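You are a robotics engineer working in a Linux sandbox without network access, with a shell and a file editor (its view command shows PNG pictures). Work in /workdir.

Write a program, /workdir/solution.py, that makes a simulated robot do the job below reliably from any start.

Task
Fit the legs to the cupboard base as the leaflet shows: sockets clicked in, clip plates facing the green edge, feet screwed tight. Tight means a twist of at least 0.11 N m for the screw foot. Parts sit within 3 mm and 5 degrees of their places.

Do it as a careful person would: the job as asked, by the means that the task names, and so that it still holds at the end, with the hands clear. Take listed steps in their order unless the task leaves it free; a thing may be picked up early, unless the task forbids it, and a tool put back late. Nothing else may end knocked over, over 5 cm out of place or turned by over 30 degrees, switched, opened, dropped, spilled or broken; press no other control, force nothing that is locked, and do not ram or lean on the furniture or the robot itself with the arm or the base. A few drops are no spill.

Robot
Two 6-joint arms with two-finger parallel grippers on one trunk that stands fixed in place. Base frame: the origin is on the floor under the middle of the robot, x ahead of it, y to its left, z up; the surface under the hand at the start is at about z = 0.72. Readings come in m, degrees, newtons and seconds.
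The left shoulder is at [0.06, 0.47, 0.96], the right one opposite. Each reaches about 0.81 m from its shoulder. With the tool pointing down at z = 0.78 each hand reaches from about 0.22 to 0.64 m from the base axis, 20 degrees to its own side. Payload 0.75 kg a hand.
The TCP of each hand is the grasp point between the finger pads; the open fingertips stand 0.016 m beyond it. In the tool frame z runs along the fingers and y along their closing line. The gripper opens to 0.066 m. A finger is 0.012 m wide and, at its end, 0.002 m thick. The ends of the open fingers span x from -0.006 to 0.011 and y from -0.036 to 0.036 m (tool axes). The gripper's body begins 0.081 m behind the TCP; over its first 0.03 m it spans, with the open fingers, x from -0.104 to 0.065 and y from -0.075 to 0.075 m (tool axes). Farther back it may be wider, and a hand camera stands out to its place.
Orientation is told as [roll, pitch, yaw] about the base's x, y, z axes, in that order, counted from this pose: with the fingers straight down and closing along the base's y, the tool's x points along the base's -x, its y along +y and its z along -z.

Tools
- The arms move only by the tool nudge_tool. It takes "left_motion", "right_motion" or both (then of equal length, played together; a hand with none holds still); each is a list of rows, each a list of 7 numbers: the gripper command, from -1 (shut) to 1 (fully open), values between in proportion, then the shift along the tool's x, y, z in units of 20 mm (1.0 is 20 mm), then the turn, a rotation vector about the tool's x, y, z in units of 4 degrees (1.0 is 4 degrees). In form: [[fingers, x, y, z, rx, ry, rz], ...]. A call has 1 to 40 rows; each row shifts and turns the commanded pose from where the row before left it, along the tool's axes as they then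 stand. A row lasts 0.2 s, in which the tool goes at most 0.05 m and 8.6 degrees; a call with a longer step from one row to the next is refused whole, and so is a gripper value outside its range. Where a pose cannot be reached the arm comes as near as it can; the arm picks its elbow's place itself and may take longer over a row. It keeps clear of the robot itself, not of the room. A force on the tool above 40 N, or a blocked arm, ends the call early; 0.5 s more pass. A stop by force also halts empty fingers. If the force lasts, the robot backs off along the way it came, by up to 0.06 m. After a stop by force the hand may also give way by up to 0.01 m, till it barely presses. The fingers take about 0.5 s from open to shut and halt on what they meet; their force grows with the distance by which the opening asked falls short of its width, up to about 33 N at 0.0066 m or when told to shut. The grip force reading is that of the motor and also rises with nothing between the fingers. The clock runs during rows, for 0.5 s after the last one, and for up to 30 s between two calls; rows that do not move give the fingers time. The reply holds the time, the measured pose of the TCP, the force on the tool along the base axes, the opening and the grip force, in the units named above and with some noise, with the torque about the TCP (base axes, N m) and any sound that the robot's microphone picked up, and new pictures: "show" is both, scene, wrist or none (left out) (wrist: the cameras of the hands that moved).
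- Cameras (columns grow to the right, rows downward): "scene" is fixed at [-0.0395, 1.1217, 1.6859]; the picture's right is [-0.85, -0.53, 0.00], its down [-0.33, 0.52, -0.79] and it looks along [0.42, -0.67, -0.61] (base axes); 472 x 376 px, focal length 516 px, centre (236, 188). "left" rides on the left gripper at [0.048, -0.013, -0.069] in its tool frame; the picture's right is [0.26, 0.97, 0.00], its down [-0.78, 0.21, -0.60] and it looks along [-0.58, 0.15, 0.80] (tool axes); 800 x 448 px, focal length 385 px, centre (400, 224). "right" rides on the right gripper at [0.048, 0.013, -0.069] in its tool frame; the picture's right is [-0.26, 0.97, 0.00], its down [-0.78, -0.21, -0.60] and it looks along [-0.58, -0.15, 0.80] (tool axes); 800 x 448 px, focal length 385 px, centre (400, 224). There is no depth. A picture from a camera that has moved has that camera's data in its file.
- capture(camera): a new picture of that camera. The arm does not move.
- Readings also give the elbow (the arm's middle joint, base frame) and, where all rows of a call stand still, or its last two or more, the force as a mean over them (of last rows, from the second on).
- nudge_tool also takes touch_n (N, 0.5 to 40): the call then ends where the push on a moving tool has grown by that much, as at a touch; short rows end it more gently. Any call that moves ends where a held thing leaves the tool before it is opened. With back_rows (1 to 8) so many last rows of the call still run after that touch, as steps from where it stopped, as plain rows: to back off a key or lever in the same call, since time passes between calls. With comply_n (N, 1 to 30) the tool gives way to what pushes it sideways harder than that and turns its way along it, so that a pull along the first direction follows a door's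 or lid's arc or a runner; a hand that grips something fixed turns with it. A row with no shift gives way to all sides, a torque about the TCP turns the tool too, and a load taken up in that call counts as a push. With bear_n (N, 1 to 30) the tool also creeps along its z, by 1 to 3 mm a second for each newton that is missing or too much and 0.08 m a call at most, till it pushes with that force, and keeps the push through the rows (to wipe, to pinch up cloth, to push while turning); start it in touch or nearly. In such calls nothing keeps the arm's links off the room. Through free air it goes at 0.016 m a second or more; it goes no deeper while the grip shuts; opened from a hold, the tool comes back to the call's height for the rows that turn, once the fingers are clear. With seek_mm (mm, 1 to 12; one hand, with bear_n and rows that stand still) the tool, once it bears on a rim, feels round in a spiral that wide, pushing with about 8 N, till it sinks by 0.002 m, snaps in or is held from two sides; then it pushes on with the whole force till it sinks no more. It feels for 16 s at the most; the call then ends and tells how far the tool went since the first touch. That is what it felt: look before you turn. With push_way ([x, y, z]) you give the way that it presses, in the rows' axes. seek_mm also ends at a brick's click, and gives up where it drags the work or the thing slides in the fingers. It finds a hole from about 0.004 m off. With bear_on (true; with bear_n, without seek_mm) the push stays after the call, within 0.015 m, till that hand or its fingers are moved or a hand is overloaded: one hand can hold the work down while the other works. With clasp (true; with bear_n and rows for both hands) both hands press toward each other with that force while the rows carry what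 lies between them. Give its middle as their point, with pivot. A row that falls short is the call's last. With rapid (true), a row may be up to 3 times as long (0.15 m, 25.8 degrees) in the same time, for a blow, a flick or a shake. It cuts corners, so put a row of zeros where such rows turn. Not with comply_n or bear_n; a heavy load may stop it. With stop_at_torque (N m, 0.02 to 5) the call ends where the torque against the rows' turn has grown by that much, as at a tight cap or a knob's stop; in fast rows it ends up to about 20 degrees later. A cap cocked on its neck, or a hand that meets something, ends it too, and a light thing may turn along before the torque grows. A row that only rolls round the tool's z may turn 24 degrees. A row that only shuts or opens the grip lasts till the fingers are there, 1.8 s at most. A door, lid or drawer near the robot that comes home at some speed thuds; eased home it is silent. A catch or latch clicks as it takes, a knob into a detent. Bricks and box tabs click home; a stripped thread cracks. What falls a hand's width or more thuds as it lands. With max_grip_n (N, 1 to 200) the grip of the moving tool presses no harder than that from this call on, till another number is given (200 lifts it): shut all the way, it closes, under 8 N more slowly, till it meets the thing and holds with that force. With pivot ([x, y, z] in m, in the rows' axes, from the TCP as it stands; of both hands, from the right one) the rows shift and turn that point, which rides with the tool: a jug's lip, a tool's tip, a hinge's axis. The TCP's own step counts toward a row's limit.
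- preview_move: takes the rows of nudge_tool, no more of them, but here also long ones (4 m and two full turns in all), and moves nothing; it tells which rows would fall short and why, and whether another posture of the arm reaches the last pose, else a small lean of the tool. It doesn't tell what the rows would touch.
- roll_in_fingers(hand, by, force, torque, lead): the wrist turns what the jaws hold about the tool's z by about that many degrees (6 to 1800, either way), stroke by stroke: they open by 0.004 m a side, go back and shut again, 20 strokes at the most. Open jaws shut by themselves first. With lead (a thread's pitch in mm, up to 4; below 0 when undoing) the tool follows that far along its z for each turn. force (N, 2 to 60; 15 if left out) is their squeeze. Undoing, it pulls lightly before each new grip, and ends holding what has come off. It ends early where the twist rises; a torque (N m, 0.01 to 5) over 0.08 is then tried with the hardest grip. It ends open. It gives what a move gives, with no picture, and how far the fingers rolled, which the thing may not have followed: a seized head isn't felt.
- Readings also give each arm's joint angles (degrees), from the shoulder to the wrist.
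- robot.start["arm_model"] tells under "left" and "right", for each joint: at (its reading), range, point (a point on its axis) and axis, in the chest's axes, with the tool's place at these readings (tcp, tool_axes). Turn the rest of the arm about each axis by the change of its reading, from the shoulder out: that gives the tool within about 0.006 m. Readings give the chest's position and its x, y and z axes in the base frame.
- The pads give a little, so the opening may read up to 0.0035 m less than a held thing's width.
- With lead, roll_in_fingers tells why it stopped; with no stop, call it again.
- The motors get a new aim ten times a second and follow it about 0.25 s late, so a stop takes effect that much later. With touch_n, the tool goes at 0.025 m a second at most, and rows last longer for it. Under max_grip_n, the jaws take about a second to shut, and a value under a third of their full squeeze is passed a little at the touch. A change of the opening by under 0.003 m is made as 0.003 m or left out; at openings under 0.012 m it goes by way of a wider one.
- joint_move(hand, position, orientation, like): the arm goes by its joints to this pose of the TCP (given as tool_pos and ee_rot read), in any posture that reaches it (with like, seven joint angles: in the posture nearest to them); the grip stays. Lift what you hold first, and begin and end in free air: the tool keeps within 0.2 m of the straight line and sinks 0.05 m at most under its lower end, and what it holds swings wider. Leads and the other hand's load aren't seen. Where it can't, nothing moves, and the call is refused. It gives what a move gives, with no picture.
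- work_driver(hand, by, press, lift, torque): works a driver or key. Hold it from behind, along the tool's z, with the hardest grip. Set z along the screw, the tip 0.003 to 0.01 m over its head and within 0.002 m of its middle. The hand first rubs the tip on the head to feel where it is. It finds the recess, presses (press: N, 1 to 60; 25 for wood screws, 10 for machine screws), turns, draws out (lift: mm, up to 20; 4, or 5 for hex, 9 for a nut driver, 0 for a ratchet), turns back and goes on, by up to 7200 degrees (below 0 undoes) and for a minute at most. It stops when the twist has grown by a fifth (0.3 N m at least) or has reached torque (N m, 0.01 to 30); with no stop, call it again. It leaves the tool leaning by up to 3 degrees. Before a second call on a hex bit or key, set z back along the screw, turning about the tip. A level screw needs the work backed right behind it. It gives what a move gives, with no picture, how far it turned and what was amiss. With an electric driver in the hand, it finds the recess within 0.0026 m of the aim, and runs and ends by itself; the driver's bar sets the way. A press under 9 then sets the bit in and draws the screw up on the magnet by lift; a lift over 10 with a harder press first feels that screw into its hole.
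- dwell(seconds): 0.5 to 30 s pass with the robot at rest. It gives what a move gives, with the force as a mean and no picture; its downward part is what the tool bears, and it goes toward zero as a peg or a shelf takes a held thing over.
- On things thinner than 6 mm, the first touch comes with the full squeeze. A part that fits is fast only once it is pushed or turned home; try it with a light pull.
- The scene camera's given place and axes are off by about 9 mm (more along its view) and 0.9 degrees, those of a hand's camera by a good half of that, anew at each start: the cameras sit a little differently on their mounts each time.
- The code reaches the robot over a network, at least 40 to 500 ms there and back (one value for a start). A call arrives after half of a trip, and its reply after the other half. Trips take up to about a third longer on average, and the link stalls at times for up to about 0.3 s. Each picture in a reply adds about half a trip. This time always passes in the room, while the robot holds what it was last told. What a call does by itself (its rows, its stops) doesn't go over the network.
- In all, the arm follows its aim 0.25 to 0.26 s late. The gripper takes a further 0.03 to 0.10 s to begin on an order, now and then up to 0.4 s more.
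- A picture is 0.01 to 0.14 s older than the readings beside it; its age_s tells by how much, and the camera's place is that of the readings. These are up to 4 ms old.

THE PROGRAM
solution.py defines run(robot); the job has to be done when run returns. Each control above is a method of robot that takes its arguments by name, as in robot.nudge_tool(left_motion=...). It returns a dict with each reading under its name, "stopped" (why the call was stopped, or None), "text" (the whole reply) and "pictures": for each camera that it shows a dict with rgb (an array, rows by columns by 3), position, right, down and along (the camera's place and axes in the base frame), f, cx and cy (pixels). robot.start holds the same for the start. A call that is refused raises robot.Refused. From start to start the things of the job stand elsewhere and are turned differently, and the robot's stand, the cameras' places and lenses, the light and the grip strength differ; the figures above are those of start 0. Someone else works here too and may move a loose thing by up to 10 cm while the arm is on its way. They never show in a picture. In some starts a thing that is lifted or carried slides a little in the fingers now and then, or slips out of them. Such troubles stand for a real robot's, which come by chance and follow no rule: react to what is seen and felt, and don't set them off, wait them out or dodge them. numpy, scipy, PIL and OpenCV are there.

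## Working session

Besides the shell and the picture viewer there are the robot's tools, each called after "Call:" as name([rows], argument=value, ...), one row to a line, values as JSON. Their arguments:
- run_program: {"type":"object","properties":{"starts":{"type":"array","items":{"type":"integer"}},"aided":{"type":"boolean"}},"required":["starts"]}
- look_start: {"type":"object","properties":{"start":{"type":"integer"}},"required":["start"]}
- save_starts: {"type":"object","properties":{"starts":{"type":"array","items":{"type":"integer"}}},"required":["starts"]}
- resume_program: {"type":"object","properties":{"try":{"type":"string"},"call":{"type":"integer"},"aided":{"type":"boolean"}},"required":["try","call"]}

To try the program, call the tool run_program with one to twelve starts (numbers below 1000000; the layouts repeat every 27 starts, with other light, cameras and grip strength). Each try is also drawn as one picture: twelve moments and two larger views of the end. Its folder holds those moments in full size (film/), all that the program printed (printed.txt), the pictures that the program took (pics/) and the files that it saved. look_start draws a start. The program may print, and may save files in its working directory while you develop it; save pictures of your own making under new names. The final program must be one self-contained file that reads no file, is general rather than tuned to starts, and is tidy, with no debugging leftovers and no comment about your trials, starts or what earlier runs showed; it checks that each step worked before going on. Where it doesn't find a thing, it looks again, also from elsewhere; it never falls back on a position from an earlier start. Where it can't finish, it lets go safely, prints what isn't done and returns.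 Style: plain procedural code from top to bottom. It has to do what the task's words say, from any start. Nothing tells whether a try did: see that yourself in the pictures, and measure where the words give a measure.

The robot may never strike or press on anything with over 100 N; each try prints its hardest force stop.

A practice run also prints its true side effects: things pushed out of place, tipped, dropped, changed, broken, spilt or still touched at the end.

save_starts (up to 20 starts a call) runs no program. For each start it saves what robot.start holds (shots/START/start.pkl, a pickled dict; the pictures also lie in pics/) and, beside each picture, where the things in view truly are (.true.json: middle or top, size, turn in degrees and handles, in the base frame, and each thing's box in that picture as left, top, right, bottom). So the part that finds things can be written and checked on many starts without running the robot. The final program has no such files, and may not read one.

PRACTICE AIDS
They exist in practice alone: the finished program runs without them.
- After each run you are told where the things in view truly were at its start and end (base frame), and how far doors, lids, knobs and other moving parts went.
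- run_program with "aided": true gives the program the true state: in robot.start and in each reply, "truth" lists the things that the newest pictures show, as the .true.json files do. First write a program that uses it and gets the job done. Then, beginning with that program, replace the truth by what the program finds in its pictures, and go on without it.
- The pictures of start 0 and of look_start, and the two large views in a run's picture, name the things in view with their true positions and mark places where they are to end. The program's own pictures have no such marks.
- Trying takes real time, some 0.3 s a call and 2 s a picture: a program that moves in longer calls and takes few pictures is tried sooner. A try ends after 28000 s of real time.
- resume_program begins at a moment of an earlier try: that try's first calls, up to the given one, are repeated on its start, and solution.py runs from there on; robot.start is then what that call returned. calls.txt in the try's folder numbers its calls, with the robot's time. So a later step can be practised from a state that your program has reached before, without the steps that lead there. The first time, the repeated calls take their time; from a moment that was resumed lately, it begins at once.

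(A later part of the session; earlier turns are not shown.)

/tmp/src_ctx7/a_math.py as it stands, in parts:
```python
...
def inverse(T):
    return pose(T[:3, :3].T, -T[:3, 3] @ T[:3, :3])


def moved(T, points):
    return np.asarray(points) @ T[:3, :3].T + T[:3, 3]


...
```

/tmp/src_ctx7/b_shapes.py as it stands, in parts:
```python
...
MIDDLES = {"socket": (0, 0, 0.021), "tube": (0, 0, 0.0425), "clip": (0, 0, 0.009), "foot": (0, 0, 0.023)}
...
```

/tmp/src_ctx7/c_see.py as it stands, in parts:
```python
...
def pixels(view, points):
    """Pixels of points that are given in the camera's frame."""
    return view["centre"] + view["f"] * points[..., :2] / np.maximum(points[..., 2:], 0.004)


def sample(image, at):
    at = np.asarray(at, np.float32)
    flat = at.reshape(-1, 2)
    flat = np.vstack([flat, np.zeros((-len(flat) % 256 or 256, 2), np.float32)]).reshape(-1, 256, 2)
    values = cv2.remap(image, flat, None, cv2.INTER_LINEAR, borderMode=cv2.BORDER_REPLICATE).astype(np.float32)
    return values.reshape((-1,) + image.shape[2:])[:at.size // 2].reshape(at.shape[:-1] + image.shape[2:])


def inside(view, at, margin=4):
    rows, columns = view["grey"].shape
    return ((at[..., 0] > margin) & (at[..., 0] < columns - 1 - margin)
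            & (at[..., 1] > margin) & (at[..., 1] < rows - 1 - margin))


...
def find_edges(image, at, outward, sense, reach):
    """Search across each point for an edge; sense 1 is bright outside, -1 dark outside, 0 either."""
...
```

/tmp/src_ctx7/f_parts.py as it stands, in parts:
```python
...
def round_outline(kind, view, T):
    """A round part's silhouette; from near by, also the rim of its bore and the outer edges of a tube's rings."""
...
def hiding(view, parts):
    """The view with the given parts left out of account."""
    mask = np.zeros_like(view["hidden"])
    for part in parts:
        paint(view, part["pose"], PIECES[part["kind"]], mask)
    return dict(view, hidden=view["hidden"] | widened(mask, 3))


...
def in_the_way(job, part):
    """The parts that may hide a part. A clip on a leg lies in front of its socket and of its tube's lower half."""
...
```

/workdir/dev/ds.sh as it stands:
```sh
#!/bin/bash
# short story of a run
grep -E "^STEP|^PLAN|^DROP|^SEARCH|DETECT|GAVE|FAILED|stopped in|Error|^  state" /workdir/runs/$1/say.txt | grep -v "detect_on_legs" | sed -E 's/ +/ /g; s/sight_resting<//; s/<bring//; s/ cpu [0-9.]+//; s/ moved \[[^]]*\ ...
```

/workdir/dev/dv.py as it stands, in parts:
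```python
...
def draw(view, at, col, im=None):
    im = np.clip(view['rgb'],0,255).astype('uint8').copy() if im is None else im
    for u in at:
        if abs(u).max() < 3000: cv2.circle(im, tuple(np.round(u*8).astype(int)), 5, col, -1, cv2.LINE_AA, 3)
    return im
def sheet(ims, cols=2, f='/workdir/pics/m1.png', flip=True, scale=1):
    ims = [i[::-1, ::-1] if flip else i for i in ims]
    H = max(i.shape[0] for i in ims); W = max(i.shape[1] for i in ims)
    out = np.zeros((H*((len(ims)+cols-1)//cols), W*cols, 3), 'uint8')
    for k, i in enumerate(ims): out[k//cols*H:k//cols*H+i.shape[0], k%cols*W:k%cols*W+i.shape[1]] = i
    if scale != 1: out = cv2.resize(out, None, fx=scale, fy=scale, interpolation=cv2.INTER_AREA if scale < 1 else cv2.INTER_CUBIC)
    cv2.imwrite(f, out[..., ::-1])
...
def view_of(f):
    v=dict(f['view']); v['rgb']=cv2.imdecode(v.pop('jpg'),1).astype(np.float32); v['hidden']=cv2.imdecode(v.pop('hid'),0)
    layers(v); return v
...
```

```bash
cd /workdir && cat src/i_screw.py src/j_run.py dev/log.py
```

```text
# ---------------------------------------------------------------- screwing the feet

SCREWED_Z = PANEL_Z + 0.066
PITCH = 0.003
FOOT_RIM = 0.0425
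STROKE_STEP = 5 * DEG
THREAD = 0.009
RUNNING_PRESS, TIGHTENING_PRESS = 8, 21
TIGHTENING_TURN = 300 * DEG


def stroke_tool(centre, toward, tilt):
    return shift(*centre) @ aimed(toward, tilt) @ shift(*-PAD)


def plan_strokes(job, part):
    """The hand, its tilt and its headings, a step apart, for the longest clockwise stroke round a foot."""
    maps, points = terrain(job, part), hand_points(FULL_OPENING)
    low = np.r_[HOLES[part["leg"]][:2], SCREWED_Z + FOOT_RIM]
    plans = []
    for hand, tilt in product(HANDS, np.arange(0, 71, 5) * DEG):
        arm = job[hand]
        toward, headings = heading(low - arm["model"][6:9]), []
        for way in (1, -1):
            for turn in np.arange(19) * STROKE_STEP * way:
                tools = [stroke_tool(low + (0, 0, up), toward + turn, tilt) for up in (0, 0.012)]
                if max(strain(joints_for(arm["model"], tool)) for tool in tools) > 7 or crowding(maps, moved(tools[0], points)) > 2:
                    break
                headings.append(toward + turn)
        plans.append((len(headings) - tilt / (10 * DEG), hand, tilt, sorted(set(headings), reverse=True)))
    return max(plans, key=lambda plan: plan[0])[1:]


def stroke(job, arm, tools, press):
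    """Grip the foot, turn it along the tool poses while pressing it down, and come back with open fingers.
    Returns how far it was turned."""
    settle(job, arm, tools[0], within=1.5 * MM, tries=3)
    if length(miss_of(arm, tools[0])) > 0.006:
        return 0
    set_fingers(job, arm, 0)
    path, before = [in_reach(arm, tool) for tool in tools], tool_of(arm)
    if 0.045 < arm["opening"] < 0.054:
        drive(job, arm, aims_along(arm, path, 0.02, resting_error(arm, path[0], SHOULDER_DOWN), (0, 0, -press))[0])
    swept = (heading(before[:3, 1]) - heading(tool_of(arm)[:3, 1]) + 30 * DEG) % (2 * np.pi) - 30 * DEG
    gripped = 0.045 < arm["opening"] < 0.054
    ease(job, arm)
    set_fingers(job, arm, FULL_OPENING)
    restate_aim(job, arm)
    if not gripped:
        return 0
    follow(job, arm, path[:max(1, round(swept / STROKE_STEP))][:0:-2] + path[:1])
    return swept


def screw_in(job, part):
    """Turn a foot down its thread and well beyond: then its tube spins in the socket, which under the harder
    press takes more twist than the foot needs. Afterwards look whether it has come down."""
    hand, tilt, headings = plan_strokes(job, part)
    arm, high = job[hand], part["pose"][2, 3] - SCREWED_Z
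    arm["grip"] = 1.0
    axis = (part["pose"][:2, 3] + HOLES[part["leg"]][:2]) / 2
    if len(headings) < 4 or not travel(job, arm, in_reach(arm, stroke_tool((*axis, SCREWED_Z + high + FOOT_RIM + 0.03), headings[0], tilt)), show="wrist"):
        return
    fresh_view(job, arm)
    high = max(high, THREAD) if high > 6 * MM else max(high, 0) + 1 * MM
    left, idle = 1.05 * 2 * np.pi * high / PITCH + TIGHTENING_TURN, 0
    while left > 0 and idle < 2:
        rim = SCREWED_Z + FOOT_RIM + max(0, left - TIGHTENING_TURN - (headings[0] - headings[-1]) / 2) * PITCH / (2 * np.pi)
        tools = [stroke_tool((*axis, rim), toward, tilt) for toward in headings if headings[0] - toward < left + 4 * STROKE_STEP]
        turned = stroke(job, arm, tools, RUNNING_PRESS if left > TIGHTENING_TURN + 2 * np.pi else TIGHTENING_PRESS)
        left, idle = left - turned, 0 if turned > STROKE_STEP else idle + 1
        if idle and length(miss_of(arm, tools[0])) > 0.02:
            break
    part["pose"] = shift(*axis, SCREWED_Z + max(0, left - TIGHTENING_TURN) * PITCH / (2 * np.pi))
    part["fast"] = left <= 0
    draw_back(job, arm, FULL_OPENING)
    find_again(job, arm, part)


# ---------------------------------------------------------------- the job

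LEGS = ("back right", "back left", "front right", "front left")


def get_bearings(job):
    """Find the panel with both cameras, then the parts."""
    views = []
    for hand in HANDS[::-1]:
        seen = find_panel(job, job[hand])
        if not seen:
            return False
        views += seen
    search(job, views=views)
    return True


def is_home(part):
    """Whether a part was last seen at its place on its leg, and has been made fast there."""
    if part is None:
        return False
    kind, T = part["kind"], part["pose"]
    high = T[2, 3] - (SCREWED_Z if kind == "foot" else PANEL_Z + SEATS[kind][0])
    if kind == "socket":
        return part["fast"]
    if kind == "clip":
        return high < 3.5 * MM and abs(wrapped(heading(T[:3, 0]) - np.pi)) < 3 * DEG
    return high < 3.5 * MM if kind == "tube" else part["fast"] and high < 1.7 * MM


def fit_one(job, kind, leg):
    for _ in range(14):
        part = on_leg(job, kind, leg)
        if is_home(part):
            return True
        if part is None:
            bring(job, kind, leg)
        elif kind == "foot":
            screw_in(job, part)
        else:
            put_right(job, part)
    return is_home(on_leg(job, kind, leg))


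def check_clip(job, leg):
    """The screwing may have turned a clip: look at it once more, and set it right."""
    find_again(job, job[HANDS[int(HOLES[leg][1] < 0)]], on_leg(job, "clip", leg))
    return fit_one(job, "clip", leg)


def run(robot):
    job = {"robot": robot, "reply": robot.start, "parts": [], **{hand: new_arm(robot.start, hand) for hand in HANDS}}
    try:
        if not get_bearings(job):
            print("The panel was not found.")
        elif all(fit_one(job, kind, leg) for kind, leg in STEPS):
            for leg in (2, 3):
                check_clip(job, leg)
    except robot.Refused as refusal:
        print("A move was refused:", refusal)
    for hand in HANDS:
        if job[hand]["part"]:
            set_aside(job, job[hand])
        park(job, job[hand])
    undone = [f"{kind} on the {LEGS[leg]} leg" for kind, leg in STEPS if not is_home(on_leg(job, kind, leg))]
    print("Not done: " + ", ".join(undone) if undone else "All four legs are fitted.")


# ---- development logging (not part of the final program)
import pickle, time, sys, traceback
np.set_printoptions(suppress=True, linewidth=250, precision=1)
LOG=[]; FITS=[]; ALLTRUE={}; TR={'yb':None,'things':[]}; KN={'leg tube':'tube','leg socket':'socket','screw foot':'foot','plinth clip':'clip'}
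HALF={'socket':(0,0,.021),'tube':(0,0,.0425),'foot':(0,0,.023),'clip':(.0065,0,.013)}
def say(*a):
    with open('say.txt','a') as f: print(*a,file=f)
def chain(n=2):
    f=sys._getframe(n); out=[]
    while f and f.f_code.co_name not in ('run','fit_one'):
        if not f.f_code.co_name.startswith(('w_','<')) and f.f_code.co_name not in ('drive','follow','send'): out.append(f.f_code.co_name)
        f=f.f_back
    return '<'.join(out[:3])
def note_truth(r):
    if r.get('truth'):
        for t in r['truth']:
            if 'panel' in t['name'] and TR['yb'] is None: TR['yb']=t['centre'][1]; TR['xb']=t['centre'][0]
        if TR['yb'] is not None:
            for t in r['truth']:
                if t['name'] in KN:
                    c=np.array(t['centre'])-[TR['xb'],TR['yb'],0]; ALLTRUE[(t['name'],*(c*50).round())]=(KN[t['name']],c,t['yaw'],t['tilt'],len(LOG))
        if TR['yb'] is not None: TR['things']=[(KN[t['name']],np.array(t['centre'])-[TR['xb'],TR['yb'],0],t['yaw'],t['tilt']) for t in r['truth'] if t['name'] in KN]
def true_of(kind,T):
    c=moved(T,HALF[kind]); ts=[t for t in TR['things'] if t[0]==kind]
    if not ts: return ''
    t=min(ts,key=lambda t:length(t[1]-c))
    return f"TRUE {(t[1]*1e3).round().astype(int)} tilt {t[3]} yaw {t[2]} err {(c-t[1])*1e3}"+(f" dyaw {wrapped(heading(T[:3,0])-(t[2]-90)*DEG)/DEG:.0f}" if kind=='clip' else '')
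def wrap(name):
    def deco(w):
        old=globals()[name]; globals()[name]=lambda *a,**k: w(old,*a,**k)
    return deco
@wrap('send')
def w_send(old,job,arm,rows,**o):
    c=chain(3)
    if DEV.get('drop') and c.startswith('travel<hover_over') and arm['part'] and len(rows)>8 and not arm['part'].get('tested'):
        arm['part']['tested']=True; k=arm['part']['kind']; n=DEV.setdefault('dropped',{}).get(k,0)
        rng=DEV.setdefault('rng',np.random.default_rng(int(abs(job['left']['mount'][0,3])*1e9)%10**6+DEV.get('seed',0)))
        if rng.random()<DEV['drop'][k] and n<DEV.get('most',2):
            DEV['dropped'][k]=n+1; at=rng.integers(0,len(rows)-6); rows=[list(r) for r in rows]
            for r in rows[at:at+3]: r[0]=1.0
            say('DROP',k,'row',at,'of',len(rows))
    q0=arm['q'].copy(); r=old(job,arm,rows,**o); h=arm['hand']; note_truth(r)
    ex=[l[:150] for l in r['text'].split('\n') if not l.startswith(('t:','left_','right_','chest','left joints','right joints'))]
    LOG.append(dict({k:v for k,v in r.items() if k not in('pictures','text')},mount=arm['mount'],hand=h,tag=c,model=arm['model'].copy(),q=arm['q'].copy(),aim=None,n=len(rows),ex=ex))
    say(f"#{len(LOG)} {c} {h[0]} t{r['t']:.0f} n{len(rows)}",moved(tool_of(arm),PAD)*1e3,'q',(arm['q']/DEG).round().astype(int),'F',np.round(r[h+'_wrist_force']).astype(int),'w%.1f'%(r[h+'_grip_width']*1e3),*(['low',arm['part']['pose'][:3,3]*1e3] if arm['part'] else []),r['stopped'] or '',ex or '')
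    if DEV.get('states') and 'show' in o and c.startswith(('draw_back','travel<look')): pickle.dump({k:v for k,v in job.items() if k not in('robot','reply','bare')},open(f'state{len(LOG)}.pkl','wb'))
    return r
@wrap('restate_aim')
def w_restate(old,job,arm):
    q0=arm['q'].copy(); r0=job['reply']; old(job,arm); r=job['reply']; h=arm['hand']
    if not (LOG and LOG[-1]['t']==r['t']): LOG.append(dict({k:v for k,v in r.items() if k not in('pictures','text')},hand=h,tag='restate',q=arm['q'].copy(),aim=arm['aim'].copy(),ex=[]))
    note_truth(r); say(f"#{len(LOG)} restate t{r['t']:.0f} moved",((arm['q']-q0)/DEG).round(1),r['stopped'] or '')
@wrap('stroke')
def w_stroke(old,job,arm,tools,press):
    ok=old(job,arm,tools,press); c=moved(tools[0],PAD); ts={t[0]:t for t in TR['things'] if length(t[1][:2]-c[:2])<.03}
    say('  STROKE',press,round(ok/DEG),*[f"{k} z{t[1][2]*1e3:.0f} y{t[2]:.0f} t{t[3]}" for k,t in sorted(ts.items()) if k!='socket'],'rel',(ts['foot'][2]-ts['tube'][2])%360 if 'tube' in ts and 'foot' in ts else ''); return ok
@wrap('drive')
def w_drive(old,job,arm,aims,*a,**o):
    r=old(job,arm,aims,*a,**o)
    if LOG: LOG[-1]['aim']=arm['aim'].copy()
    return r
@wrap('fit_part')
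def w_fit_part(old,views,kind,T,*a,**k):
    f=old(views,kind,T,*a,**k); TR.setdefault('fits',[]).append(f); return f
@wrap('sight_part')
def w_sight_part(old,job,views,part,starts,spread,frame=None,*a,**k):
    T0=part['pose'].copy(); TR['fits']=[]; ok=old(job,views,part,starts,spread,frame,*a,**k); c=chain(3)
    f=([f for f in TR['fits'] if f['pose'] is part['pose']] or [max(TR['fits'],key=lambda f:f['worth'])])[0]
    mv=np.r_[(moved(f['pose'],HALF[part['kind']])-moved(T0,HALF[part['kind']]))*1e3,to_step(f['pose']@inverse(T0))[3:]/DEG]
    if 'search' not in c or not ok:
        say(f"  see {c} {part['kind']} leg {part['leg']} {'ok' if ok else 'FAILED'} worth {f['worth']:.2f} {f['on_edge']}/{f['in_sight']} moved",mv,f"lean {lean(f['pose'])/DEG:.1f}",true_of(part['kind'],f['pose']))
    if len(views)==1:
        v=views[0]; FITS.append(dict(call=len(LOG),tag=c,kind=part['kind'],leg=part['leg'],before=T0,after=f['pose'],ok=ok,worth=f['worth'],spread=spread,frame=frame,starts=starts,truth=list(TR['things']),parts=[dict(p) for p in job['parts'] if p is not part],
            view=dict({k:v[k] for k in('camera','f','centre','q','opening','hand')},jpg=cv2.imencode('.jpg',v['rgb'],[1,96,cv2.IMWRITE_JPEG_SAMPLING_FACTOR,cv2.IMWRITE_JPEG_SAMPLING_FACTOR_444])[1],hid=cv2.imencode('.png',v['hidden'])[1])))
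    return ok
@wrap('plan_move')
def w_plan_move(old,job,kind,goal):
    t0=time.process_time(); p=old(job,kind,goal)
    DEV['none']=0 if p else DEV.get('none',0)+1
    if not p: pickle.dump({k:v for k,v in job.items() if k not in('robot','reply','bare')},open(f'none{len(LOG)}.pkl','wb'))
    if DEV['none']>1 and DEV.get('drop'): DEV['none']=0; say('PLAN NONE twice'); raise Skip()
    say('PLAN',kind,goal[:2,3]*1e3,'cpu %.1f'%(time.process_time()-t0),*([p['key'][0],'cost %.1f'%p['cost'],'tilt %.0f'%(np.arccos(np.clip(-p['grasp'][2,2],-1,1))/DEG),'from',middle(p['part'])*1e3,'relay',None if p['relay'] is None else p['relay'][:2,3]*1e3] if p else ['NONE']))
    return p
@wrap('search')
def w_search(old,job,near=None,views=()):
    say('SEARCH',chain(3),None if near is None else near*1e3); ok=old(job,near,views)
    say('FOUND',ok,*[f"{p['kind'][0]}{(middle(p)*1e3).round().astype(int)}{lean(p['pose'])/DEG:.0f}" for p in job['parts'] if p['leg'] is None]); return ok
def packed(v): return dict({k:v[k] for k in('camera','f','centre','q','opening','hand')},jpg=cv2.imencode('.jpg',v['rgb'],[1,96,cv2.IMWRITE_JPEG_SAMPLING_FACTOR,cv2.IMWRITE_JPEG_SAMPLING_FACTOR_444])[1],hid=cv2.imencode('.png',v['hidden'])[1])
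@wrap('looks_with')
def w_looks_with(old,job,arm,looks):
    vs=old(job,arm,looks); return vs
@wrap('detect')
def w_detect(old,job,views):
    before=[dict(p) for p in job['parts']]; t0=time.process_time(); old(job,views)
    if len(LOG)>45:
        new=job['parts'][len(before):]
        say('  DETECT',len(LOG),len(views),'cpu %.0f'%(time.process_time()-t0),*[f"{p['kind']} lean {lean(p['pose'])/DEG:.0f} {true_of(p['kind'],p['pose'])}" for p in new])
        pickle.dump(dict(views=[packed(v) for v in views],before=before,after=[dict(p) for p in job['parts']],truth=list(ALLTRUE.values()),job={k:v for k,v in job.items() if k not in('robot','reply','bare')}),open(f'detect{len(LOG)}.pkl','wb'))
@wrap('plan_strokes')
def w_plan_strokes(old,job,part):
    p=old(job,part); say('STROKES',part['leg'],p[0],'tilt %.0f'%(p[1]/DEG),'span',5*len(p[2])-5); return p
@wrap('fit_one')
def w_fit_one(old,job,kind,leg):
    if (kind,leg)==DEV.get('until'): return False
    say('STEP',kind,leg); pickle.dump({k:v for k,v in job.items() if k not in('robot','reply','bare')},open(f'state{len(LOG)}.pkl','wb')); say('  state',len(LOG))
    try: ok=old(job,kind,leg)
    except Skip: ok=False
    say('DONE' if ok else 'GAVE UP',kind,leg); return ok
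def resumed(robot,run,n,yb):
    job=pickle.load(open(f'/workdir/runs/{run}/state{n}.pkl','rb')); job['robot']=robot; job['reply']=robot.start; TR['yb']=yb; TR['xb']=.54
    for h in HANDS: job[h].setdefault('lasting',job[h]['model'])
    for p in job['parts']: p.setdefault('failed',[])
    note_reply(job,robot.start); note_truth(robot.start); return job
def tells(leg):
    say('   TRUE',*[f"{t[0]}{(t[1]*1e3).round().astype(int)} yaw {t[2]} tilt {t[3]};" for t in TR['things'] if length(t[1][:2]-HOLES[leg][:2])<.03])
DEV={}
class Skip(Exception): pass
def drop_test(p,most=2,seed=0,kinds=COUNTS):
    def main(robot):
        job={"robot": robot, "reply": robot.start, "parts": [], **{hand: new_arm(robot.start, hand) for hand in HANDS}}
        get_bearings(job)
        for kind,leg in STEPS:
            if kind in kinds and (not SEATS[kind][2] or is_home(on_leg(job,SEATS[kind][2],leg))): fit_one(job,kind,leg)
        for leg in (2,3):
            if on_leg(job,'clip',leg) and on_leg(job,'foot',leg): check_clip(job,leg)
        for h in HANDS: park(job,job[h])
        print('undone',[s for s in STEPS if not is_home(on_leg(job,*s))],DEV.get('dropped'))
    DEV.update(main=main,drop=dict(zip(COUNTS,p)),most=most,seed=seed)
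def go_on(run,n,yb,steps=None):
    def main(robot):
        job=resumed(robot,run,n,yb)
        if all(fit_one(job,kind,leg) for kind,leg in steps or [s for s in STEPS if not is_home(on_leg(job,*s))]) and not steps:
            for leg in (2,3): check_clip(job,leg)
        for h in HANDS: park(job,job[h])
    DEV['main']=main
_run=run
def run(robot):
    note_truth(robot.start)
    try: DEV.get('main',_run)(robot)
    except Exception: say(traceback.format_exc()); print(traceback.format_exc()[-600:])
    finally: pickle.dump((LOG,FITS),open('log.pkl','wb'))
```

```bash
cd /workdir && dev/ds.sh 020_start3 170 | uniq -c | cut -c1-190 | head -120
```

```text
      1   SEARCH get_bearings<main None
      1 STEP socket 0 @33
      1   PLAN left cost 4 tilt 20 from [24 204 760] relay [-40 50]
      1   PLAN right cost -2 tilt 25 from [-39 49 776]
      1 STEP socket 1 @71
      1   PLAN left cost 3 tilt 45 from [109 204 761 ]
      1 STEP socket 2 @110
      1   PLAN left cost 3 tilt 45 from [24 289 761 ]
      1   DROP socket row 20 of 28
      1   SEARCH bring [-97 -86 803]
      1    DETECT 126 6 socket lean 1 TRUE [-57 -28 777] tilt 0 yaw -38 err [1 0 -1]
      1   PLAN right cost 0 tilt 0 from [-55 -27 775]
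      1 STEP socket 3 @144
      1   PLAN left cost 0 tilt 20 from [109 289 760]
      1 STEP tube 0 @171
      1   PLAN right cost 0 tilt 25 from [-204 142 760]
      1 STEP tube 1 @187
      1   PLAN left cost 2 tilt 45 from [-217 288 762]
      1   DROP tube row 10 of 40
      1   SEARCH bring [93 86 855]
      1    DETECT 205 6
      1    DETECT 221 20
      1    DETECT 239 36 tube lean 93 TRUE [-123 277 754] tilt 90 yaw -27 err [-4 -9 2]
      1   PLAN left cost 2 tilt 45 from [-54 289 780]
      1   DROP tube row 0 of 32
      1   SEARCH bring [96 89 853]
      1    DETECT 255 6 tube lean 0 TRUE [-54 289 780] tilt 0 yaw -90 err [0 0 0]
      1   PLAN left cost 2 tilt 45 from [-53 289 780]
      1 STEP tube 2 @274
      1   PLAN left cost 2 tilt 40 from [-65 340 780]
      1 STEP tube 3 @294
      1   PLAN left cost 3 tilt 45 from [-127 267 756]
      1 STEP clip 2 @312
      1   PLAN right cost 1 tilt 0 from [-225 -172 729]
      1   DROP clip row 16 of 28
      1   SEARCH bring [-95 -89 883]
      1    DETECT 329 6 clip lean 1 TRUE [-299 -62 729] tilt 170 yaw -171 err [-0 2 5] dyaw -179
      1   PLAN right cost 10 tilt 10 from [-104 -177 747]
      1 STEP clip 3 @370
      1   PLAN NONE
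      1   SEARCH bring None
      1    DETECT 386 14
      1   PLAN NONE twice
      1   GAVE UP clip 3
      1 STEP foot 0 @386
      1   PLAN right cost 0 tilt 25 from [109 -289 762]
      1   DROP foot row 5 of 17
      1   SEARCH bring [96 -87 898]
      1    DETECT 405 6
      1    DETECT 421 20
      1    DETECT 439 36
      1   PLAN right cost 0 tilt 25 from [109 -205 762]
      1 STEP foot 1 @561
      1   PLAN right cost 6 tilt 0 from [24 -204 762] relay [-215 -80]
      1   DROP foot row 17 of 24
      1   SEARCH bring [-219 -84 768]
      1    DETECT 584 6 foot lean 71 TRUE [-301 -104 738] tilt 71 yaw -178 err [0 1 0]
      1    DETECT 600 20 foot lean 12 TRUE [320 -383 738] tilt 70 yaw -144 err [-159 -83 -23]
      1   PLAN right cost 8 tilt 60 from [23 -289 763]
      1    see sight_held<hover_over<put_on_leg foot leg None FAILED worth 0.43 129/203 lean 1 TRUE [96 86 892] tilt 0 yaw -10 err [1 1 -1]
      1    see sight_held<put_on_leg foot leg None FAILED worth 0.45 131/202 lean 0 TRUE [99 88 883] tilt 2 yaw -10 err [1 1 -0]
      1    see look_again<find_again foot leg 1 FAILED worth 0.40 55/119 lean 2 TRUE [96 88 845] tilt 0 yaw -42 err [-1 -0 1]
      1   SEARCH find_again<screw_in [97 88 845 ]
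      1    DETECT 777 6
      1    see look_again<find_again foot leg 1 FAILED worth 0.40 54/118 lean 1 TRUE [96 88 845] tilt 0 yaw -107 err [-1 -0 1]
      1   SEARCH find_again<screw_in [96 87 845 ]
      1    DETECT 828 6
      1    see look_again<find_again foot leg 1 FAILED worth 0.39 53/119 lean 1 TRUE [96 89 845] tilt 0 yaw 167 err [-1 -1 1]
      1   SEARCH find_again<screw_in [96 87 845 ]
      1    DETECT 886 6
      1    see look_again<find_again foot leg 1 FAILED worth 0.43 58/118 lean 0 TRUE [96 89 845] tilt 0 yaw 107 err [-0 -1 0]
      1   SEARCH find_again<screw_in [96 87 845 ]
      1    DETECT 939 6
      1    see look_again<find_again foot leg 1 FAILED worth 0.45 60/121 lean 1 TRUE [96 89 845] tilt 0 yaw 20 err [-2 -1 1]
      1   SEARCH find_again<screw_in [96 87 845 ]
      1    DETECT 1001 6
      1    see look_again<find_again foot leg 1 FAILED worth 0.43 58/118 lean 1 TRUE [96 89 845] tilt 0 yaw -66 err [-0 -1 0]
      1   SEARCH find_again<screw_in [96 87 845 ]
      1    DETECT 1061 6
      1    see search<find_again foot leg None FAILED worth 0.28 54/150 lean 10 TRUE [320 -383 738] tilt 70 yaw -144 err [-155 -85 -26]
      1    DETECT 1077 20
      1    DETECT 1095 36 foot lean 76 TRUE [320 -383 738] tilt 70 yaw -144 err [-155 -79 -10]
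      1 STEP foot 2 @1147
      1   PLAN NONE
      1   SEARCH bring None
      1    DETECT 1162 14
      1   PLAN NONE twice
      1   GAVE UP foot 2
      1 STEP foot 3 @1162
      1   PLAN NONE
      1   SEARCH bring None
      1    see search foot leg None FAILED worth 0.46 65/135 lean 78 TRUE [320 -383 738] tilt 70 yaw -144 err [-149 -81 -14]
      1    DETECT 1178 14 foot lean 12 TRUE [320 -383 738] tilt 70 yaw -144 err [-149 -82 -28]
      1   PLAN NONE twice
      1   GAVE UP foot 3
```

```bash
cd /workdir && cat dev/dv.py; ls runs/020_start3 | head -70 | tr '\n' ' '
```

```text
import sys, glob, pickle, json, time
_src = ''.join(open(f).read() for f in sorted(glob.glob('/workdir/src/[a-w]_*.py')))
exec(compile(_src, 'src', 'exec'))
from scipy.optimize import least_squares
np.set_printoptions(suppress=True, linewidth=220, precision=3)
def read_tool(l, h): return shift(*SHOULDERS[h]) @ forward(read_joints(l, h))
def draw(view, at, col, im=None):
    im = np.clip(view['rgb'],0,255).astype('uint8').copy() if im is None else im
    for u in at:
        if abs(u).max() < 3000: cv2.circle(im, tuple(np.round(u*8).astype(int)), 5, col, -1, cv2.LINE_AA, 3)
    return im
def sheet(ims, cols=2, f='/workdir/pics/m1.png', flip=True, scale=1):
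    ims = [i[::-1, ::-1] if flip else i for i in ims]
    H = max(i.shape[0] for i in ims); W = max(i.shape[1] for i in ims)
    out = np.zeros((H*((len(ims)+cols-1)//cols), W*cols, 3), 'uint8')
    for k, i in enumerate(ims): out[k//cols*H:k//cols*H+i.shape[0], k%cols*W:k%cols*W+i.shape[1]] = i
    if scale != 1: out = cv2.resize(out, None, fx=scale, fy=scale, interpolation=cv2.INTER_AREA if scale < 1 else cv2.INTER_CUBIC)
    cv2.imwrite(f, out[..., ::-1])
def offline_cal(L, h, yb, tags=('panel',)):
    """calibrate one arm from logged pictures, the panel's place being known"""
    mount = np.mean([to_step(inverse(read_tool(l, h)) @ picture_pose(l['pictures'][h])) for l in L if h in l['pictures'] and h+'_ee_rot' in l], axis=0); mount = from_step(mount)
    m0 = np.zeros(18); m0[6:9] = SHOULDERS[h] - [0.54, yb, 0]
    sig = np.r_[np.full(6, .06), .003, .003, .002, np.full(3, .005), np.full(3, .01), np.full(3, .001)]
    m = m0.copy(); obs = []
    for rep in range(2):
      obs = []
      for l in L:
        if l.get('tag') not in tags or h not in l['pictures'] or h+'_ee_rot' not in l: continue
        q = read_joints(l, h); best = None
        for a, b in ([(0, 0)] if (obs or rep) else [(a, b) for a in (-4, 0, 4) for b in (-4, 0, 4)]):
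            C = true_camera(m, mount, q) @ from_step([0, 0, 0, a*DEG, b*DEG, 0]); v = new_view(l['pictures'][h], C)
            v['hidden'] = cv2.dilate((v['rgb'].max(2) < 0).astype('uint8'), np.ones((5, 5)))
            f = fit([v], C, inverse(C), panel_outline, spread_of(.01, .05), (24, 16, 10, 6, 3, 2, 2) if not rep else (6, 3, 2, 2))
            if best is None or f['on_edge'] > best['on_edge']: best = f; best['C'] = inverse(f['pose']) @ C
        if best['on_edge'] < 120: continue
        W = np.linalg.cholesky(np.linalg.inv(np.linalg.inv(best['known']+np.eye(6)) + spread_of(.0003, .0007))).T
        obs.append((q, best['C'], W))
        def res(x): return np.concatenate([W @ to_step(inverse(C) @ true_camera(x, mount, q)) for q, C, W in obs] + [(x-m0)/sig])
        if not rep: m = least_squares(res, m, x_scale=sig).x
      s = least_squares(res, m, x_scale=sig, loss='soft_l1'); m = s.x
    print(h, len(obs), 'chi', np.sqrt(np.mean(s.fun[:-18]**2)).round(2), np.degrees(m[:6]).round(1), ((m[6:12]-m0[6:12])*1e3).round(1), np.degrees(m[12:]).round(2))
    return m, mount
def layers(v):
    rgb=v['rgb'].astype(np.float32)
    for n,l in {"rgb": rgb, "grey": rgb.mean(axis=2), "blue": rgb[..., 2], "tone": 2 * rgb.max(axis=2) - rgb.min(axis=2)}.items(): v[n]=np.minimum(l+.5,255).astype('uint8')
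def load_survey(s, run='012'):
    S=pickle.load(open(f'/workdir/runs/{run}_start{s}/survey.pkl','rb'))
    for v in S['views']:
        v['rgb']=v['raw']; layers(v)
    K={'leg tube':'tube','leg socket':'socket','screw foot':'foot','plinth clip':'clip'}
    S['things']=[(K[t['name']],np.array(t['centre'])-[.54,S['yb'],0],t['yaw'],t['tilt']) for t in S['truth'] if t['name'] in K]
    return S
def recal(s):
    import os
    f=f'/workdir/dev/cache/{s}.pkl'; S=load_survey(s)
    if os.path.exists(f): S.update(pickle.load(open(f,'rb')))
    else:
        for h in HANDS:
            arm=S[h]; views=[v for v in S['views'] if v['hand']==h]
            if len(views)<10: continue
            arm['model']=arm['guess'].copy(); arm['sightings']=[]; arm.pop('fingers'); calibrate(arm,views[:8])
            for v in views[8:]: sight({'parts':[]},arm,v)
            print(h[0],np.array([x['misfit'] for x in arm['sightings']]).round().astype(int),end=' ')
        os.makedirs('/workdir/dev/cache',exist_ok=True); pickle.dump({h:S[h] for h in HANDS},open(f,'wb'))
    for v in S['views']: renew(S[v['hand']],v)
    return S
HALF={'socket':.021,'tube':.0425,'foot':.023}
ALL=(0,1,3,4,5,8,12,18,22,23,24,26)
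def load_log(run):
    LOG,FITS=pickle.load(open(f'/workdir/runs/{run}/log.pkl','rb'))
    return LOG,FITS
def view_of(f):
    v=dict(f['view']); v['rgb']=cv2.imdecode(v.pop('jpg'),1).astype(np.float32); v['hidden']=cv2.imdecode(v.pop('hid'),0)
    layers(v); return v
def overlay(f,gamma=.7,T=None,panel=True):
    v=view_of(f); im=np.ascontiguousarray((255*(v['rgb']/255)**gamma).astype('uint8'))
    ol=clip_outline if f['kind']=='clip' else partial(round_outline,f['kind'])
    for P,col in ((f['before'],(0,120,255)),(f['after'] if T is None else T,(255,0,0))):
        draw(v,pixels(v,moved(inverse(v['camera'])@P,ol(v,P)[0])),col,im)
    if panel: draw(v,pixels(v,moved(inverse(v['camera']),panel_outline(v,np.eye(4))[0])),(0,200,0),im)
    im=np.ascontiguousarray(im[::-1,::-1]); cv2.putText(im,f"#{f['call']} {f['tag'][:30]} {f['worth']:.2f}",(5,15),0,.5,(255,0,255)); return im
def pic_file(run,LOG,call):
    l=LOG[call-1]; h=l['hand']; p=(read_tool(l,h)@l['mount'])[:3,3]
    fs=glob.glob(f'/workdir/runs/{run}/pics/*_{h}.json')
    return min(fs,key=lambda f:length(np.array(json.load(open(f))['position'])-p))[:-4]+'png'
calls.txt detect1001.pkl detect1061.pkl detect1077.pkl detect1095.pkl detect1162.pkl detect1178.pkl detect126.pkl detect205.pkl detect221.pkl detect239.pkl detect255.pkl detect329.pkl detect386.pkl detect405.pkl detect421.pkl detect439.pkl detect584.pkl detect600.pkl detect777.pkl detect828.pkl detect886.pkl detect939.pkl film film.png log.pkl none1147.pkl none1162.pkl none1178.pkl none370.pkl none386.pkl pics printed.txt say.txt solution.py state110.pkl state1147.pkl state1162.pkl state144.pkl state171.pkl state187.pkl state274.pkl state294.pkl state312.pkl state33.pkl state370.pkl state386.pkl state561.pkl state71.pkl 
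```

```bash
cd /workdir && dev/ds.sh 020_start10 170 | uniq -c | cut -c1-190 | head -150
```

```text
      1   SEARCH get_bearings<main None
      1 STEP socket 0 @33
      1   PLAN left cost 4 tilt 30 from [110 289 760] relay [-40 50]
      1   PLAN right cost -2 tilt 20 from [-38 49 776]
      1 STEP socket 1 @66
      1   PLAN left cost 15 tilt 52 from [25 289 760]
      1   DROP socket row 19 of 27
      1   SEARCH bring [94 87 805]
      1    DETECT 83 6
      1 STEP socket 2 @96
      1   PLAN left cost 4 tilt 35 from [110 204 760] relay [-90 0]
      1   DROP socket row 8 of 18
      1   SEARCH bring [-93 -0 803]
      1    see search tube leg None FAILED worth 0.35 154/322 lean 1 TRUE [-213 55 762] tilt 0 yaw -78 err [-1 -0 5 ]
      1    see search tube leg None FAILED worth 0.32 128/293 lean 1 TRUE [-202 127 762] tilt 0 yaw 124 err [-0 -3 -0]
      1    DETECT 113 6 socket lean 1 TRUE [9 82 777] tilt 0 yaw -104 err [-0 -2 2 ] tube lean 1 TRUE [-213 55 762] tilt 0 yaw -78 err [-1 -0 5]
      1    see search tube leg None FAILED worth 0.43 228/451 lean 0 TRUE [-213 55 762] tilt 0 yaw -78 err [0 -0 0]
      1    DETECT 129 20 tube lean 0 TRUE [-213 55 762] tilt 0 yaw -78 err [0 -0 0] tube lean 0 TRUE [-202 127 762] tilt 0 yaw 124 err [0 -0 0]
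      1   PLAN right cost 1 tilt 25 from [8 80 778]
      1 STEP socket 3 @148
      1   PLAN left cost 0 tilt 15 from [24 201 761]
      1 STEP tube 0 @170
      1   PLAN right cost 0 tilt 20 from [-201 126 762]
      1 STEP tube 1 @189
      1   PLAN right cost 4 tilt 50 from [-212 54 762]
      1 STEP tube 2 @208
      1   PLAN left cost 6 tilt 55 from [-53 288 780 ]
      1 STEP tube 3 @226
      1   PLAN left cost 0 tilt 10 from [-135 296 779]
      1 STEP clip 2 @246
      1   PLAN right cost 0 tilt 0 from [-146 -278 747]
      1   DROP clip row 1 of 18
      1   SEARCH bring [-99 -91 880]
      1    DETECT 265 6 clip lean 1 TRUE [-149 -275 751] tilt 0 yaw -130 err [-0 0 0] dyaw 0
      1   PLAN right cost 0 tilt 0 from [-144 -279 747]
      1   DROP clip row 3 of 17
      1   SEARCH bring [-98 -89 882]
      1    DETECT 283 6 clip lean 1 TRUE [-142 -271 751] tilt 0 yaw -134 err [-0 0 -0] dyaw 0
      1   PLAN right cost 0 tilt 0 from [-137 -275 746]
      1 STEP clip 3 @315
      1   PLAN right cost 12 tilt 10 from [-196 -58 729]
      1 STEP foot 0 @330
      1   PLAN right cost 0 tilt 20 from [109 -205 762]
      1 STEP foot 1 @430
      1   PLAN right cost 3 tilt 50 from [24 -290 762]
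      1    see look_again<find_again foot leg 1 FAILED worth 0.36 52/110 lean 0 TRUE [96 88 845] tilt 0 yaw 120 err [-0 -0 0]
      1   SEARCH find_again<screw_in [95 87 845 ]
      1    DETECT 658 6
      1    see look_again<find_again foot leg 1 FAILED worth 0.34 55/120 lean 3 TRUE [96 88 845] tilt 0 yaw -10 err [-5 -1 4]
      1   SEARCH find_again<screw_in [95 87 845 ]
      1    DETECT 734 6
      1    see look_again<find_again foot leg 1 FAILED worth 0.40 56/111 lean 0 TRUE [96 88 845] tilt 0 yaw -147 err [0 -0 0]
      1   SEARCH find_again<screw_in [95 87 845 ]
      1    DETECT 811 6
      1    see look_again<find_again foot leg 1 FAILED worth 0.37 52/114 lean 0 TRUE [96 88 845] tilt 0 yaw -23 err [-1 -0 1]
      1   SEARCH find_again<screw_in [94 87 845 ]
      1    DETECT 991 6
      1    see look_again<find_again foot leg 1 FAILED worth 0.40 56/112 lean 0 TRUE [96 89 845] tilt 0 yaw -168 err [-0 -1 0]
      1   SEARCH find_again<screw_in [95 87 845 ]
      1    DETECT 1066 6
      1    see look_again<find_again foot leg 1 FAILED worth 0.37 53/115 lean 0 TRUE [96 89 845] tilt 0 yaw 45 err [-1 -1 1 ]
      1   SEARCH find_again<screw_in [95 87 845 ]
      1    DETECT 1141 6
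      1    see look_again<find_again foot leg 1 FAILED worth 0.36 54/112 lean 0 TRUE [96 89 845] tilt 0 yaw -86 err [0 -1 0]
      1   SEARCH find_again<screw_in [95 87 845 ]
      1    DETECT 1217 6
      1    see look_again<find_again foot leg 1 FAILED worth 0.35 49/121 lean 2 TRUE [96 89 845] tilt 0 yaw 125 err [-4 -1 4]
      1   SEARCH find_again<screw_in [95 87 845 ]
      1    DETECT 1302 6
      1    see look_again<find_again foot leg 1 FAILED worth 0.38 55/112 lean 0 TRUE [95 89 845] tilt 0 yaw -37 err [1 -1 0]
      1   SEARCH find_again<screw_in [95 87 845 ]
      1    DETECT 1378 6
      1    see look_again<find_again foot leg 1 FAILED worth 0.38 54/112 lean 0 TRUE [96 89 845] tilt 0 yaw 179 err [0 -1 0]
      1   SEARCH find_again<screw_in [95 87 845 ]
      1    DETECT 1454 6
      1    see look_again<find_again foot leg 1 FAILED worth 0.39 58/114 lean 0 TRUE [96 89 845] tilt 0 yaw 44 err [0 -1 0]
      1   SEARCH find_again<screw_in [95 87 845 ]
      1    DETECT 1534 6
      1    DETECT 1550 20
      1    DETECT 1568 36
      1   PLAN right cost 3 tilt 50 from [25 -205 762]
      1    see sight_held<put_on_leg foot leg None FAILED worth 0.36 92/201 lean 0 TRUE [94 88 891] tilt 1 yaw -133 err [3 1 -1]
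      1    see sight_held<put_on_leg foot leg None FAILED worth 0.45 105/201 lean 1 TRUE [94 88 891] tilt 1 yaw -133 err [4 2 -1]
      1    see sight_held<put_on_leg foot leg None FAILED worth 0.46 106/200 lean 1 TRUE [95 87 891] tilt 1 yaw -133 err [4 2 -1]
      1    see sight_held<put_on_leg foot leg None FAILED worth 0.42 99/200 lean 1 TRUE [93 86 891] tilt 1 yaw -133 err [4 2 -1]
      1    see sight_held<put_on_leg foot leg None FAILED worth 0.47 103/197 lean 3 TRUE [91 84 891] tilt 2 yaw -133 err [3 1 -0]
      1    see sight_held<put_on_leg foot leg None FAILED worth 0.46 102/196 lean 0 TRUE [93 85 891] tilt 1 yaw -133 err [4 3 -2]
      1    see sight_held<put_on_leg foot leg None FAILED worth 0.45 101/195 lean 0 TRUE [92 86 891] tilt 1 yaw -133 err [5 1 -2]
      1   GAVE UP foot 1
      1 STEP foot 2 @1677
      1   PLAN right cost -0 tilt 15 from [22 -3 778]
      1   PLAN right cost 0 tilt 5 from [109 -290 763]
      1   DROP foot row 6 of 20
      1   SEARCH bring [-98 -88 892]
      1    DETECT 1712 6 foot lean 71 TRUE [70 -226 782] tilt 70 yaw -81 err [0 -0 0 ]
      1    DETECT 1728 20
      1   PLAN right cost 1 tilt 20 from [22 -4 779]
      1 STEP foot 3 @1809
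      1   PLAN right cost 2 tilt 40 from [70 -226 782]
      1   DROP foot row 20 of 35
      1   SEARCH bring [-97 87 896]
      1    DETECT 1825 6 foot lean 72 TRUE [-183 136 738] tilt 70 yaw -27 err [0 -1 1]
      1   PLAN NONE
      1   SEARCH bring None
      1    DETECT 1841 14
      1   PLAN NONE twice
      1   GAVE UP foot 3
      1    see look_again<find_again clip leg 2 FAILED worth 0.00 0/0 lean 0 TRUE [-103 -88 801] tilt 0 yaw -91 err [0 -1 1] dyaw 1
      1   SEARCH find_again<check_clip<main [-96 -89 798]
      1    DETECT 1851 6
      1    DETECT 1867 20 clip lean 4 TRUE [-103 88 801] tilt 0 yaw -90 err [282 8 -31] dyaw 1
      1 STEP clip 2 @1867
      1   PLAN NONE
      1   SEARCH bring None
      1    see search clip leg None FAILED worth 0.32 38/120 lean 4 TRUE [-103 88 801] tilt 0 yaw -90 err [285 7 -34] dyaw 1
      1    DETECT 1883 14
      1    see search foot leg None FAILED worth 0.42 275/568 lean 70 TRUE [-183 136 738] tilt 70 yaw -27 err [1 -1 0 ]
      1    DETECT 1901 30 foot lean 70 TRUE [-183 136 738] tilt 70 yaw -27 err [1 -1 0]
      1   PLAN NONE twice
      1   GAVE UP clip 2
```

```bash
cd /workdir && dev/ds.sh 020_start1 170 | uniq -c | cut -c1-190 | head -150
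```

```text
      1   SEARCH get_bearings<main None
      1 STEP socket 0 @33
      1   PLAN left cost 5 tilt 5 from [25 290 760] relay [-40 50]
      1   DROP socket row 9 of 17
      1   SEARCH bring [-42 49 805]
      1    DETECT 50 6 socket lean 0 TRUE [-9 104 777] tilt 0 yaw -114 err [0 0 -0]
      1   PLAN left cost 5 tilt 20 from [110 290 760] relay [-30 0]
      1   PLAN right cost -1 tilt 35 from [-28 -2 777 ]
      1 STEP socket 1 @87
      1   PLAN left cost 0 tilt 30 from [110 204 760]
      1 STEP socket 2 @108
      1   PLAN left cost 0 tilt 25 from [-8 104 776]
      1 STEP socket 3 @128
      1   PLAN left cost 0 tilt 0 from [25 205 760]
      1 STEP tube 0 @145
      1   PLAN left cost 5 tilt 15 from [-99 164 780] relay [-30 0]
      1   DROP tube row 4 of 18
      1   SEARCH bring [-31 -0 828]
      1    DETECT 160 6 tube lean 0 TRUE [-85 151 780] tilt 0 yaw 88 err [-0 0 0]
      1   PLAN right cost 8 tilt 55 from [-85 151 780]
      1   DROP tube row 1 of 23
      1   SEARCH bring [94 -90 858]
      1    DETECT 176 6
      1    DETECT 192 20 tube lean 0 TRUE [-88 150 780] tilt 0 yaw 89 err [0 0 0]
      1   PLAN right cost 7 tilt 55 from [-87 150 780]
      1 STEP tube 1 @210
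      1   PLAN left cost 1 tilt 30 from [-67 332 780]
      1 STEP tube 2 @230
      1   PLAN left cost 1 tilt 25 from [-123 290 780]
      1 STEP tube 3 @248
      1   PLAN left cost 12 tilt 80 from [-249 148 736] relay [-47 -0 ]
      1   PLAN right cost -0 tilt 35 from [-89 -7 771 ]
      1 STEP clip 2 @283
      1   PLAN right cost 1 tilt 0 from [-72 -266 747]
      1 STEP clip 3 @301
      1   PLAN right cost 6 tilt 0 from [-77 -185 747] relay [-215 0]
      1   DROP clip row 5 of 23
      1   SEARCH bring [-215 1 759]
      1    DETECT 317 6 clip lean 1 TRUE [-92 -163 751] tilt 0 yaw -96 err [-0 0 0 ] dyaw -0
      1   PLAN NONE
      1   SEARCH bring None
      1    DETECT 333 14
      1   PLAN NONE twice
      1   GAVE UP clip 3
      1 STEP foot 0 @333
      1   PLAN right cost 1 tilt 35 from [109 -205 762]
      1   DROP foot row 0 of 13
      1   SEARCH bring [98 -87 908]
      1    DETECT 352 6 foot lean 23 TRUE [110 -212 778] tilt 26 yaw -90 err [-0 -0 -0]
      1   PLAN right cost 1 tilt 35 from [109 -290 763 ]
      1   DROP foot row 4 of 16
      1   SEARCH bring [95 -87 902 ]
      1    DETECT 371 6
      1    DETECT 387 20 foot lean 71 TRUE [36 -338 756] tilt 71 yaw 129 err [-0 0 0 ]
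      1   PLAN right cost 1 tilt 35 from [24 -205 763]
      1 STEP foot 1 @530
      1   PLAN right cost 4 tilt 10 from [24 -290 763] relay [-215 -160]
      1   PLAN left cost -2 tilt 30 from [-215 -160 742]
      1 STEP foot 2 @667
      1   PLAN right cost 26 tilt 95 from [35 -337 756 ] relay [-204 -178]
      1   PLAN left cost -0 tilt 40 from [-214 -159 737]
      1 STEP foot 3 @760
      1   PLAN NONE
      1   SEARCH bring None
      1    DETECT 776 14
      1   PLAN NONE twice
      1   GAVE UP foot 3
      1 STEP clip 2 @778
      1    see take_hold<put_right clip leg 2 FAILED worth 0.05 3/3 lean 0 TRUE [-102 -88 801] tilt 0 yaw -94 err [-0 0 -0] dyaw -0
```

```bash
cd /workdir && grep -n "foot leg 1 FAILED" runs/020_start10/say.txt | head -2; awk '/^#64[0-9] /,/^#660 /' runs/020_start10/say.txt | cut -c1-230 | head -40; cat dev/ov2.py
```

```text
832:  see sight_resting<look_again<find_again foot leg 1 FAILED worth 0.36 52/110 moved [ 0.9 -0.2  0.7  0.1  0.5  0.7] lean 0.5 TRUE [ 96  88 845] tilt 0 yaw 120.0 err [-0.1 -0.4  0.7]
923:  see sight_resting<look_again<find_again foot leg 1 FAILED worth 0.34 55/120 moved [-5.6 -0.8  4.7  0.5 -3.4 -0.1] lean 3.4 TRUE [ 96  88 845] tilt 0 yaw -10.0 err [-5.8 -1.2  4.7]
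#640 stroke<screw_in l t1377 n10 [ 95.1  88.6 864.9] q [-47  66  33  45  39 -59] F [-8 11  2] w66.0  
  STROKE 21 51 foot z845 y161 t0 tube z803 y65 t0 rel 96.0
#641 set_fingers<stroke<screw_in l t1378 n1 [ 95.   88.2 865. ] q [-47  66  32  45  39 -59] F [-8 11  1] w48.1  
#642 stroke<screw_in l t1381 n10 [ 92.2  89.3 863.8] q [-36  60  43 -31  28  40] F [-13   7  26] w48.1  
#643 ease<stroke<screw_in l t1384 n9 [ 93.   89.3 864.7] q [-36  60  43 -31  28  39] F [-3  1  2] w48.1  
#644 set_fingers<stroke<screw_in l t1384 n1 [ 92.3  89.5 863. ] q [-36  60  44 -31  27  40] F [ 9 -5 -1] w66.0  
#645 restate t1385 moved [-0.  -0.   0.1 -0.  -0.   0. ] 
#646 stroke<screw_in l t1387 n8 [ 93.4  87.6 863.8] q [-47  65  34  45  38 -59] F [-8 12  2] w66.0  
  STROKE 21 41 foot z845 y120 t0 tube z803 y25 t0 rel 95.0
#647 ease<draw_back<screw_in l t1388 n2 [ 93.8  87.6 863.7] q [-47  66  34  45  38 -59] F [ 8 -8 -1] w66.0  
#648 set_fingers<draw_back<screw_in l t1389 n1 [ 93.7  87.7 863.5] q [-47  65  34  45  38 -59] F [ 7 -8 -1] w66.0  
#649 draw_back<screw_in l t1392 n12 [ 46.2 100.3 900.5] q [-50  49  58  56  34 -73] F [ 7 -8 -2] w66.0  
#650 travel<look<look_again l t1396 n19 [ 28.3 199.9 929.5] q [-32  49  39 -10  75  36] F [-11   6  -3] w66.0  
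#651 travel<look<look_again l t1400 n14 [-40.4  85.9 919.4] q [-53  55  29  19  77 -47] F [ 3 -4  2] w66.0  
  see sight_resting<look_again<find_again foot leg 1 FAILED worth 0.36 52/110 moved [ 0.9 -0.2  0.7  0.1  0.5  0.7] lean 0.5 TRUE [ 96  88 845] tilt 0 yaw 120.0 err [-0.1 -0.4  0.7]
SEARCH find_again<screw_in [ 95.   87.8 845. ]
#652 travel<look<looks_with l t1403 n15 [ 22.2 262.8 939.5] q [-29  47  39  -6  87  48] F [14 -8  1] w66.0  
#653 travel<look<looks_with l t1406 n11 [-82.3 183.4 921.8] q [-45  31  72   4  62  -8] F [ 8 -8  0] w66.0  
#654 travel<look<looks_with l t1409 n10 [-105.8   77.1  920.2] q [-56  53  32  13  85 -51] F [-8 13 -2] w66.0  
#655 travel<park<travel l t1414 n23 [-282.2  557.5  985. ] q [  0 -29 131   0  78   0] F [5 0 2] w66.0  
#656 travel<look<looks_with r t1419 n21 [ 22.3 -82.9 936.7] q [ 29  48  38   6  87 -48] F [-13  -7  -3] w65.8  
#657 travel<look<looks_with r t1422 n11 [-82.9  -5.9 921.3] q [45 30 73 -3 61  7] F [7 7 0] w65.8  
#658 travel<look<looks_with r t1424 n10 [-105.5  100.4  919.7] q [ 57  53  32 -13  85  50] F [ -9 -14  -3] w65.8  
  DETECT 658 6 cpu 0
FOUND True f[  25 -206  763]1 f[ 110 -291  763]1
STROKES 1 left tilt 55 span 50
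#659 travel<park<travel r t1430 n23 [-282.1 -373.   985.1] q [  1 -29 131   0  78   1] F [5 1 2] w65.8  
#660 travel<screw_in l t1436 n29 [ 93.6  87.5 894. ] q [-47  64  31  41  42 -54] F [ 2 -2  3] w66.0  
import sys
from dv import *
ims=[]
for a in sys.argv[1:]:
    if not a.isdigit(): LOG,FITS=load_log(a); continue
    f=[f for f in FITS if f['call']==int(a)][0]; v=hiding(view_of(f),f['parts']); k=f['kind']
    r=fit_part([v],k,f['before'],f['spread'],(16,10,5,3,2),f['frame']); T=r['pose']
    im=np.ascontiguousarray((255*(v['rgb']/255)**.6).astype('uint8'))
    p,o,s=(clip_outline if k=='clip' else partial(round_outline,k))(v,T); at=pixels(v,moved(inverse(v['camera'])@T,p)); keep=inside(v,at)&(sample(v['hidden'],at)==0)
    off,st=find_edges(v['blue' if k=='clip' else 'tone'],at[keep],o[keep],s[keep],2); good=(st>4)&(abs(off)<1)
    HW=int(__import__("os").environ.get("HW",130)); c=np.clip(pixels(v,moved(inverse(v['camera'])@T,MIDDLES[k])).astype(int),(HW,HW),(800-HW,448-HW))
    im=cv2.resize(im[c[1]-HW:c[1]+HW,c[0]-HW:c[0]+HW],None,fx=2,fy=2,interpolation=cv2.INTER_CUBIC); at=(at-(c-HW))*2+.5
    draw(v,at[keep][good],(0,255,0),im); draw(v,at[keep][~good],(255,0,0),im)
    im=np.ascontiguousarray(im[::-1,::-1]); cv2.putText(im,f"#{a} {r['worth']:.2f}",(5,15),0,.5,(255,0,255)); ims.append(im)
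sheet(ims,3,flip=False)
```

```bash
cd /workdir/dev && cat > t56.py <<'E'
from dv import *
ims=[]
for run,n in (('020_start10',658),('020_start3',777)):
    D=pickle.load(open(f'/workdir/runs/{run}/detect{n}.pkl','rb'))
    vs=[view_of({'view':v}) for v in D['views']]
    job=D['job']; part=[p for p in job['parts'] if p['kind']=='foot' and p['leg']==1][0]
    for v in vs[:6]:
        h=hiding(v,in_the_way(job,part)); T=part['pose']
        p,o,s=round_outline('foot',h,T); at=pixels(v,moved(inverse(v['camera'])@T,p)); keep=inside(v,at)&(sample(h['hidden'],at)==0)
        off,st=find_edges(v['tone'],at[keep],o[keep],s[keep],2); good=(st>4)&(abs(off)<1)
        im=np.ascontiguousarray((255*(v['rgb']/255)**.6).astype('uint8')); HW=60
        c=np.clip(pixels(v,moved(inverse(v['camera'])@T,MIDDLES['foot'])).astype(int),(HW,HW),(800-HW,448-HW))
        im=cv2.resize(im[c[1]-HW:c[1]+HW,c[0]-HW:c[0]+HW],None,fx=3,fy=3,interpolation=cv2.INTER_CUBIC); at=(at-(c-HW))*3+1
        draw(v,at[keep][good],(0,255,0),im); draw(v,at[keep][~good],(255,0,0),im); ims.append(im)
sheet(ims,4)
E
python t56.py
```

```text
(no output)
```

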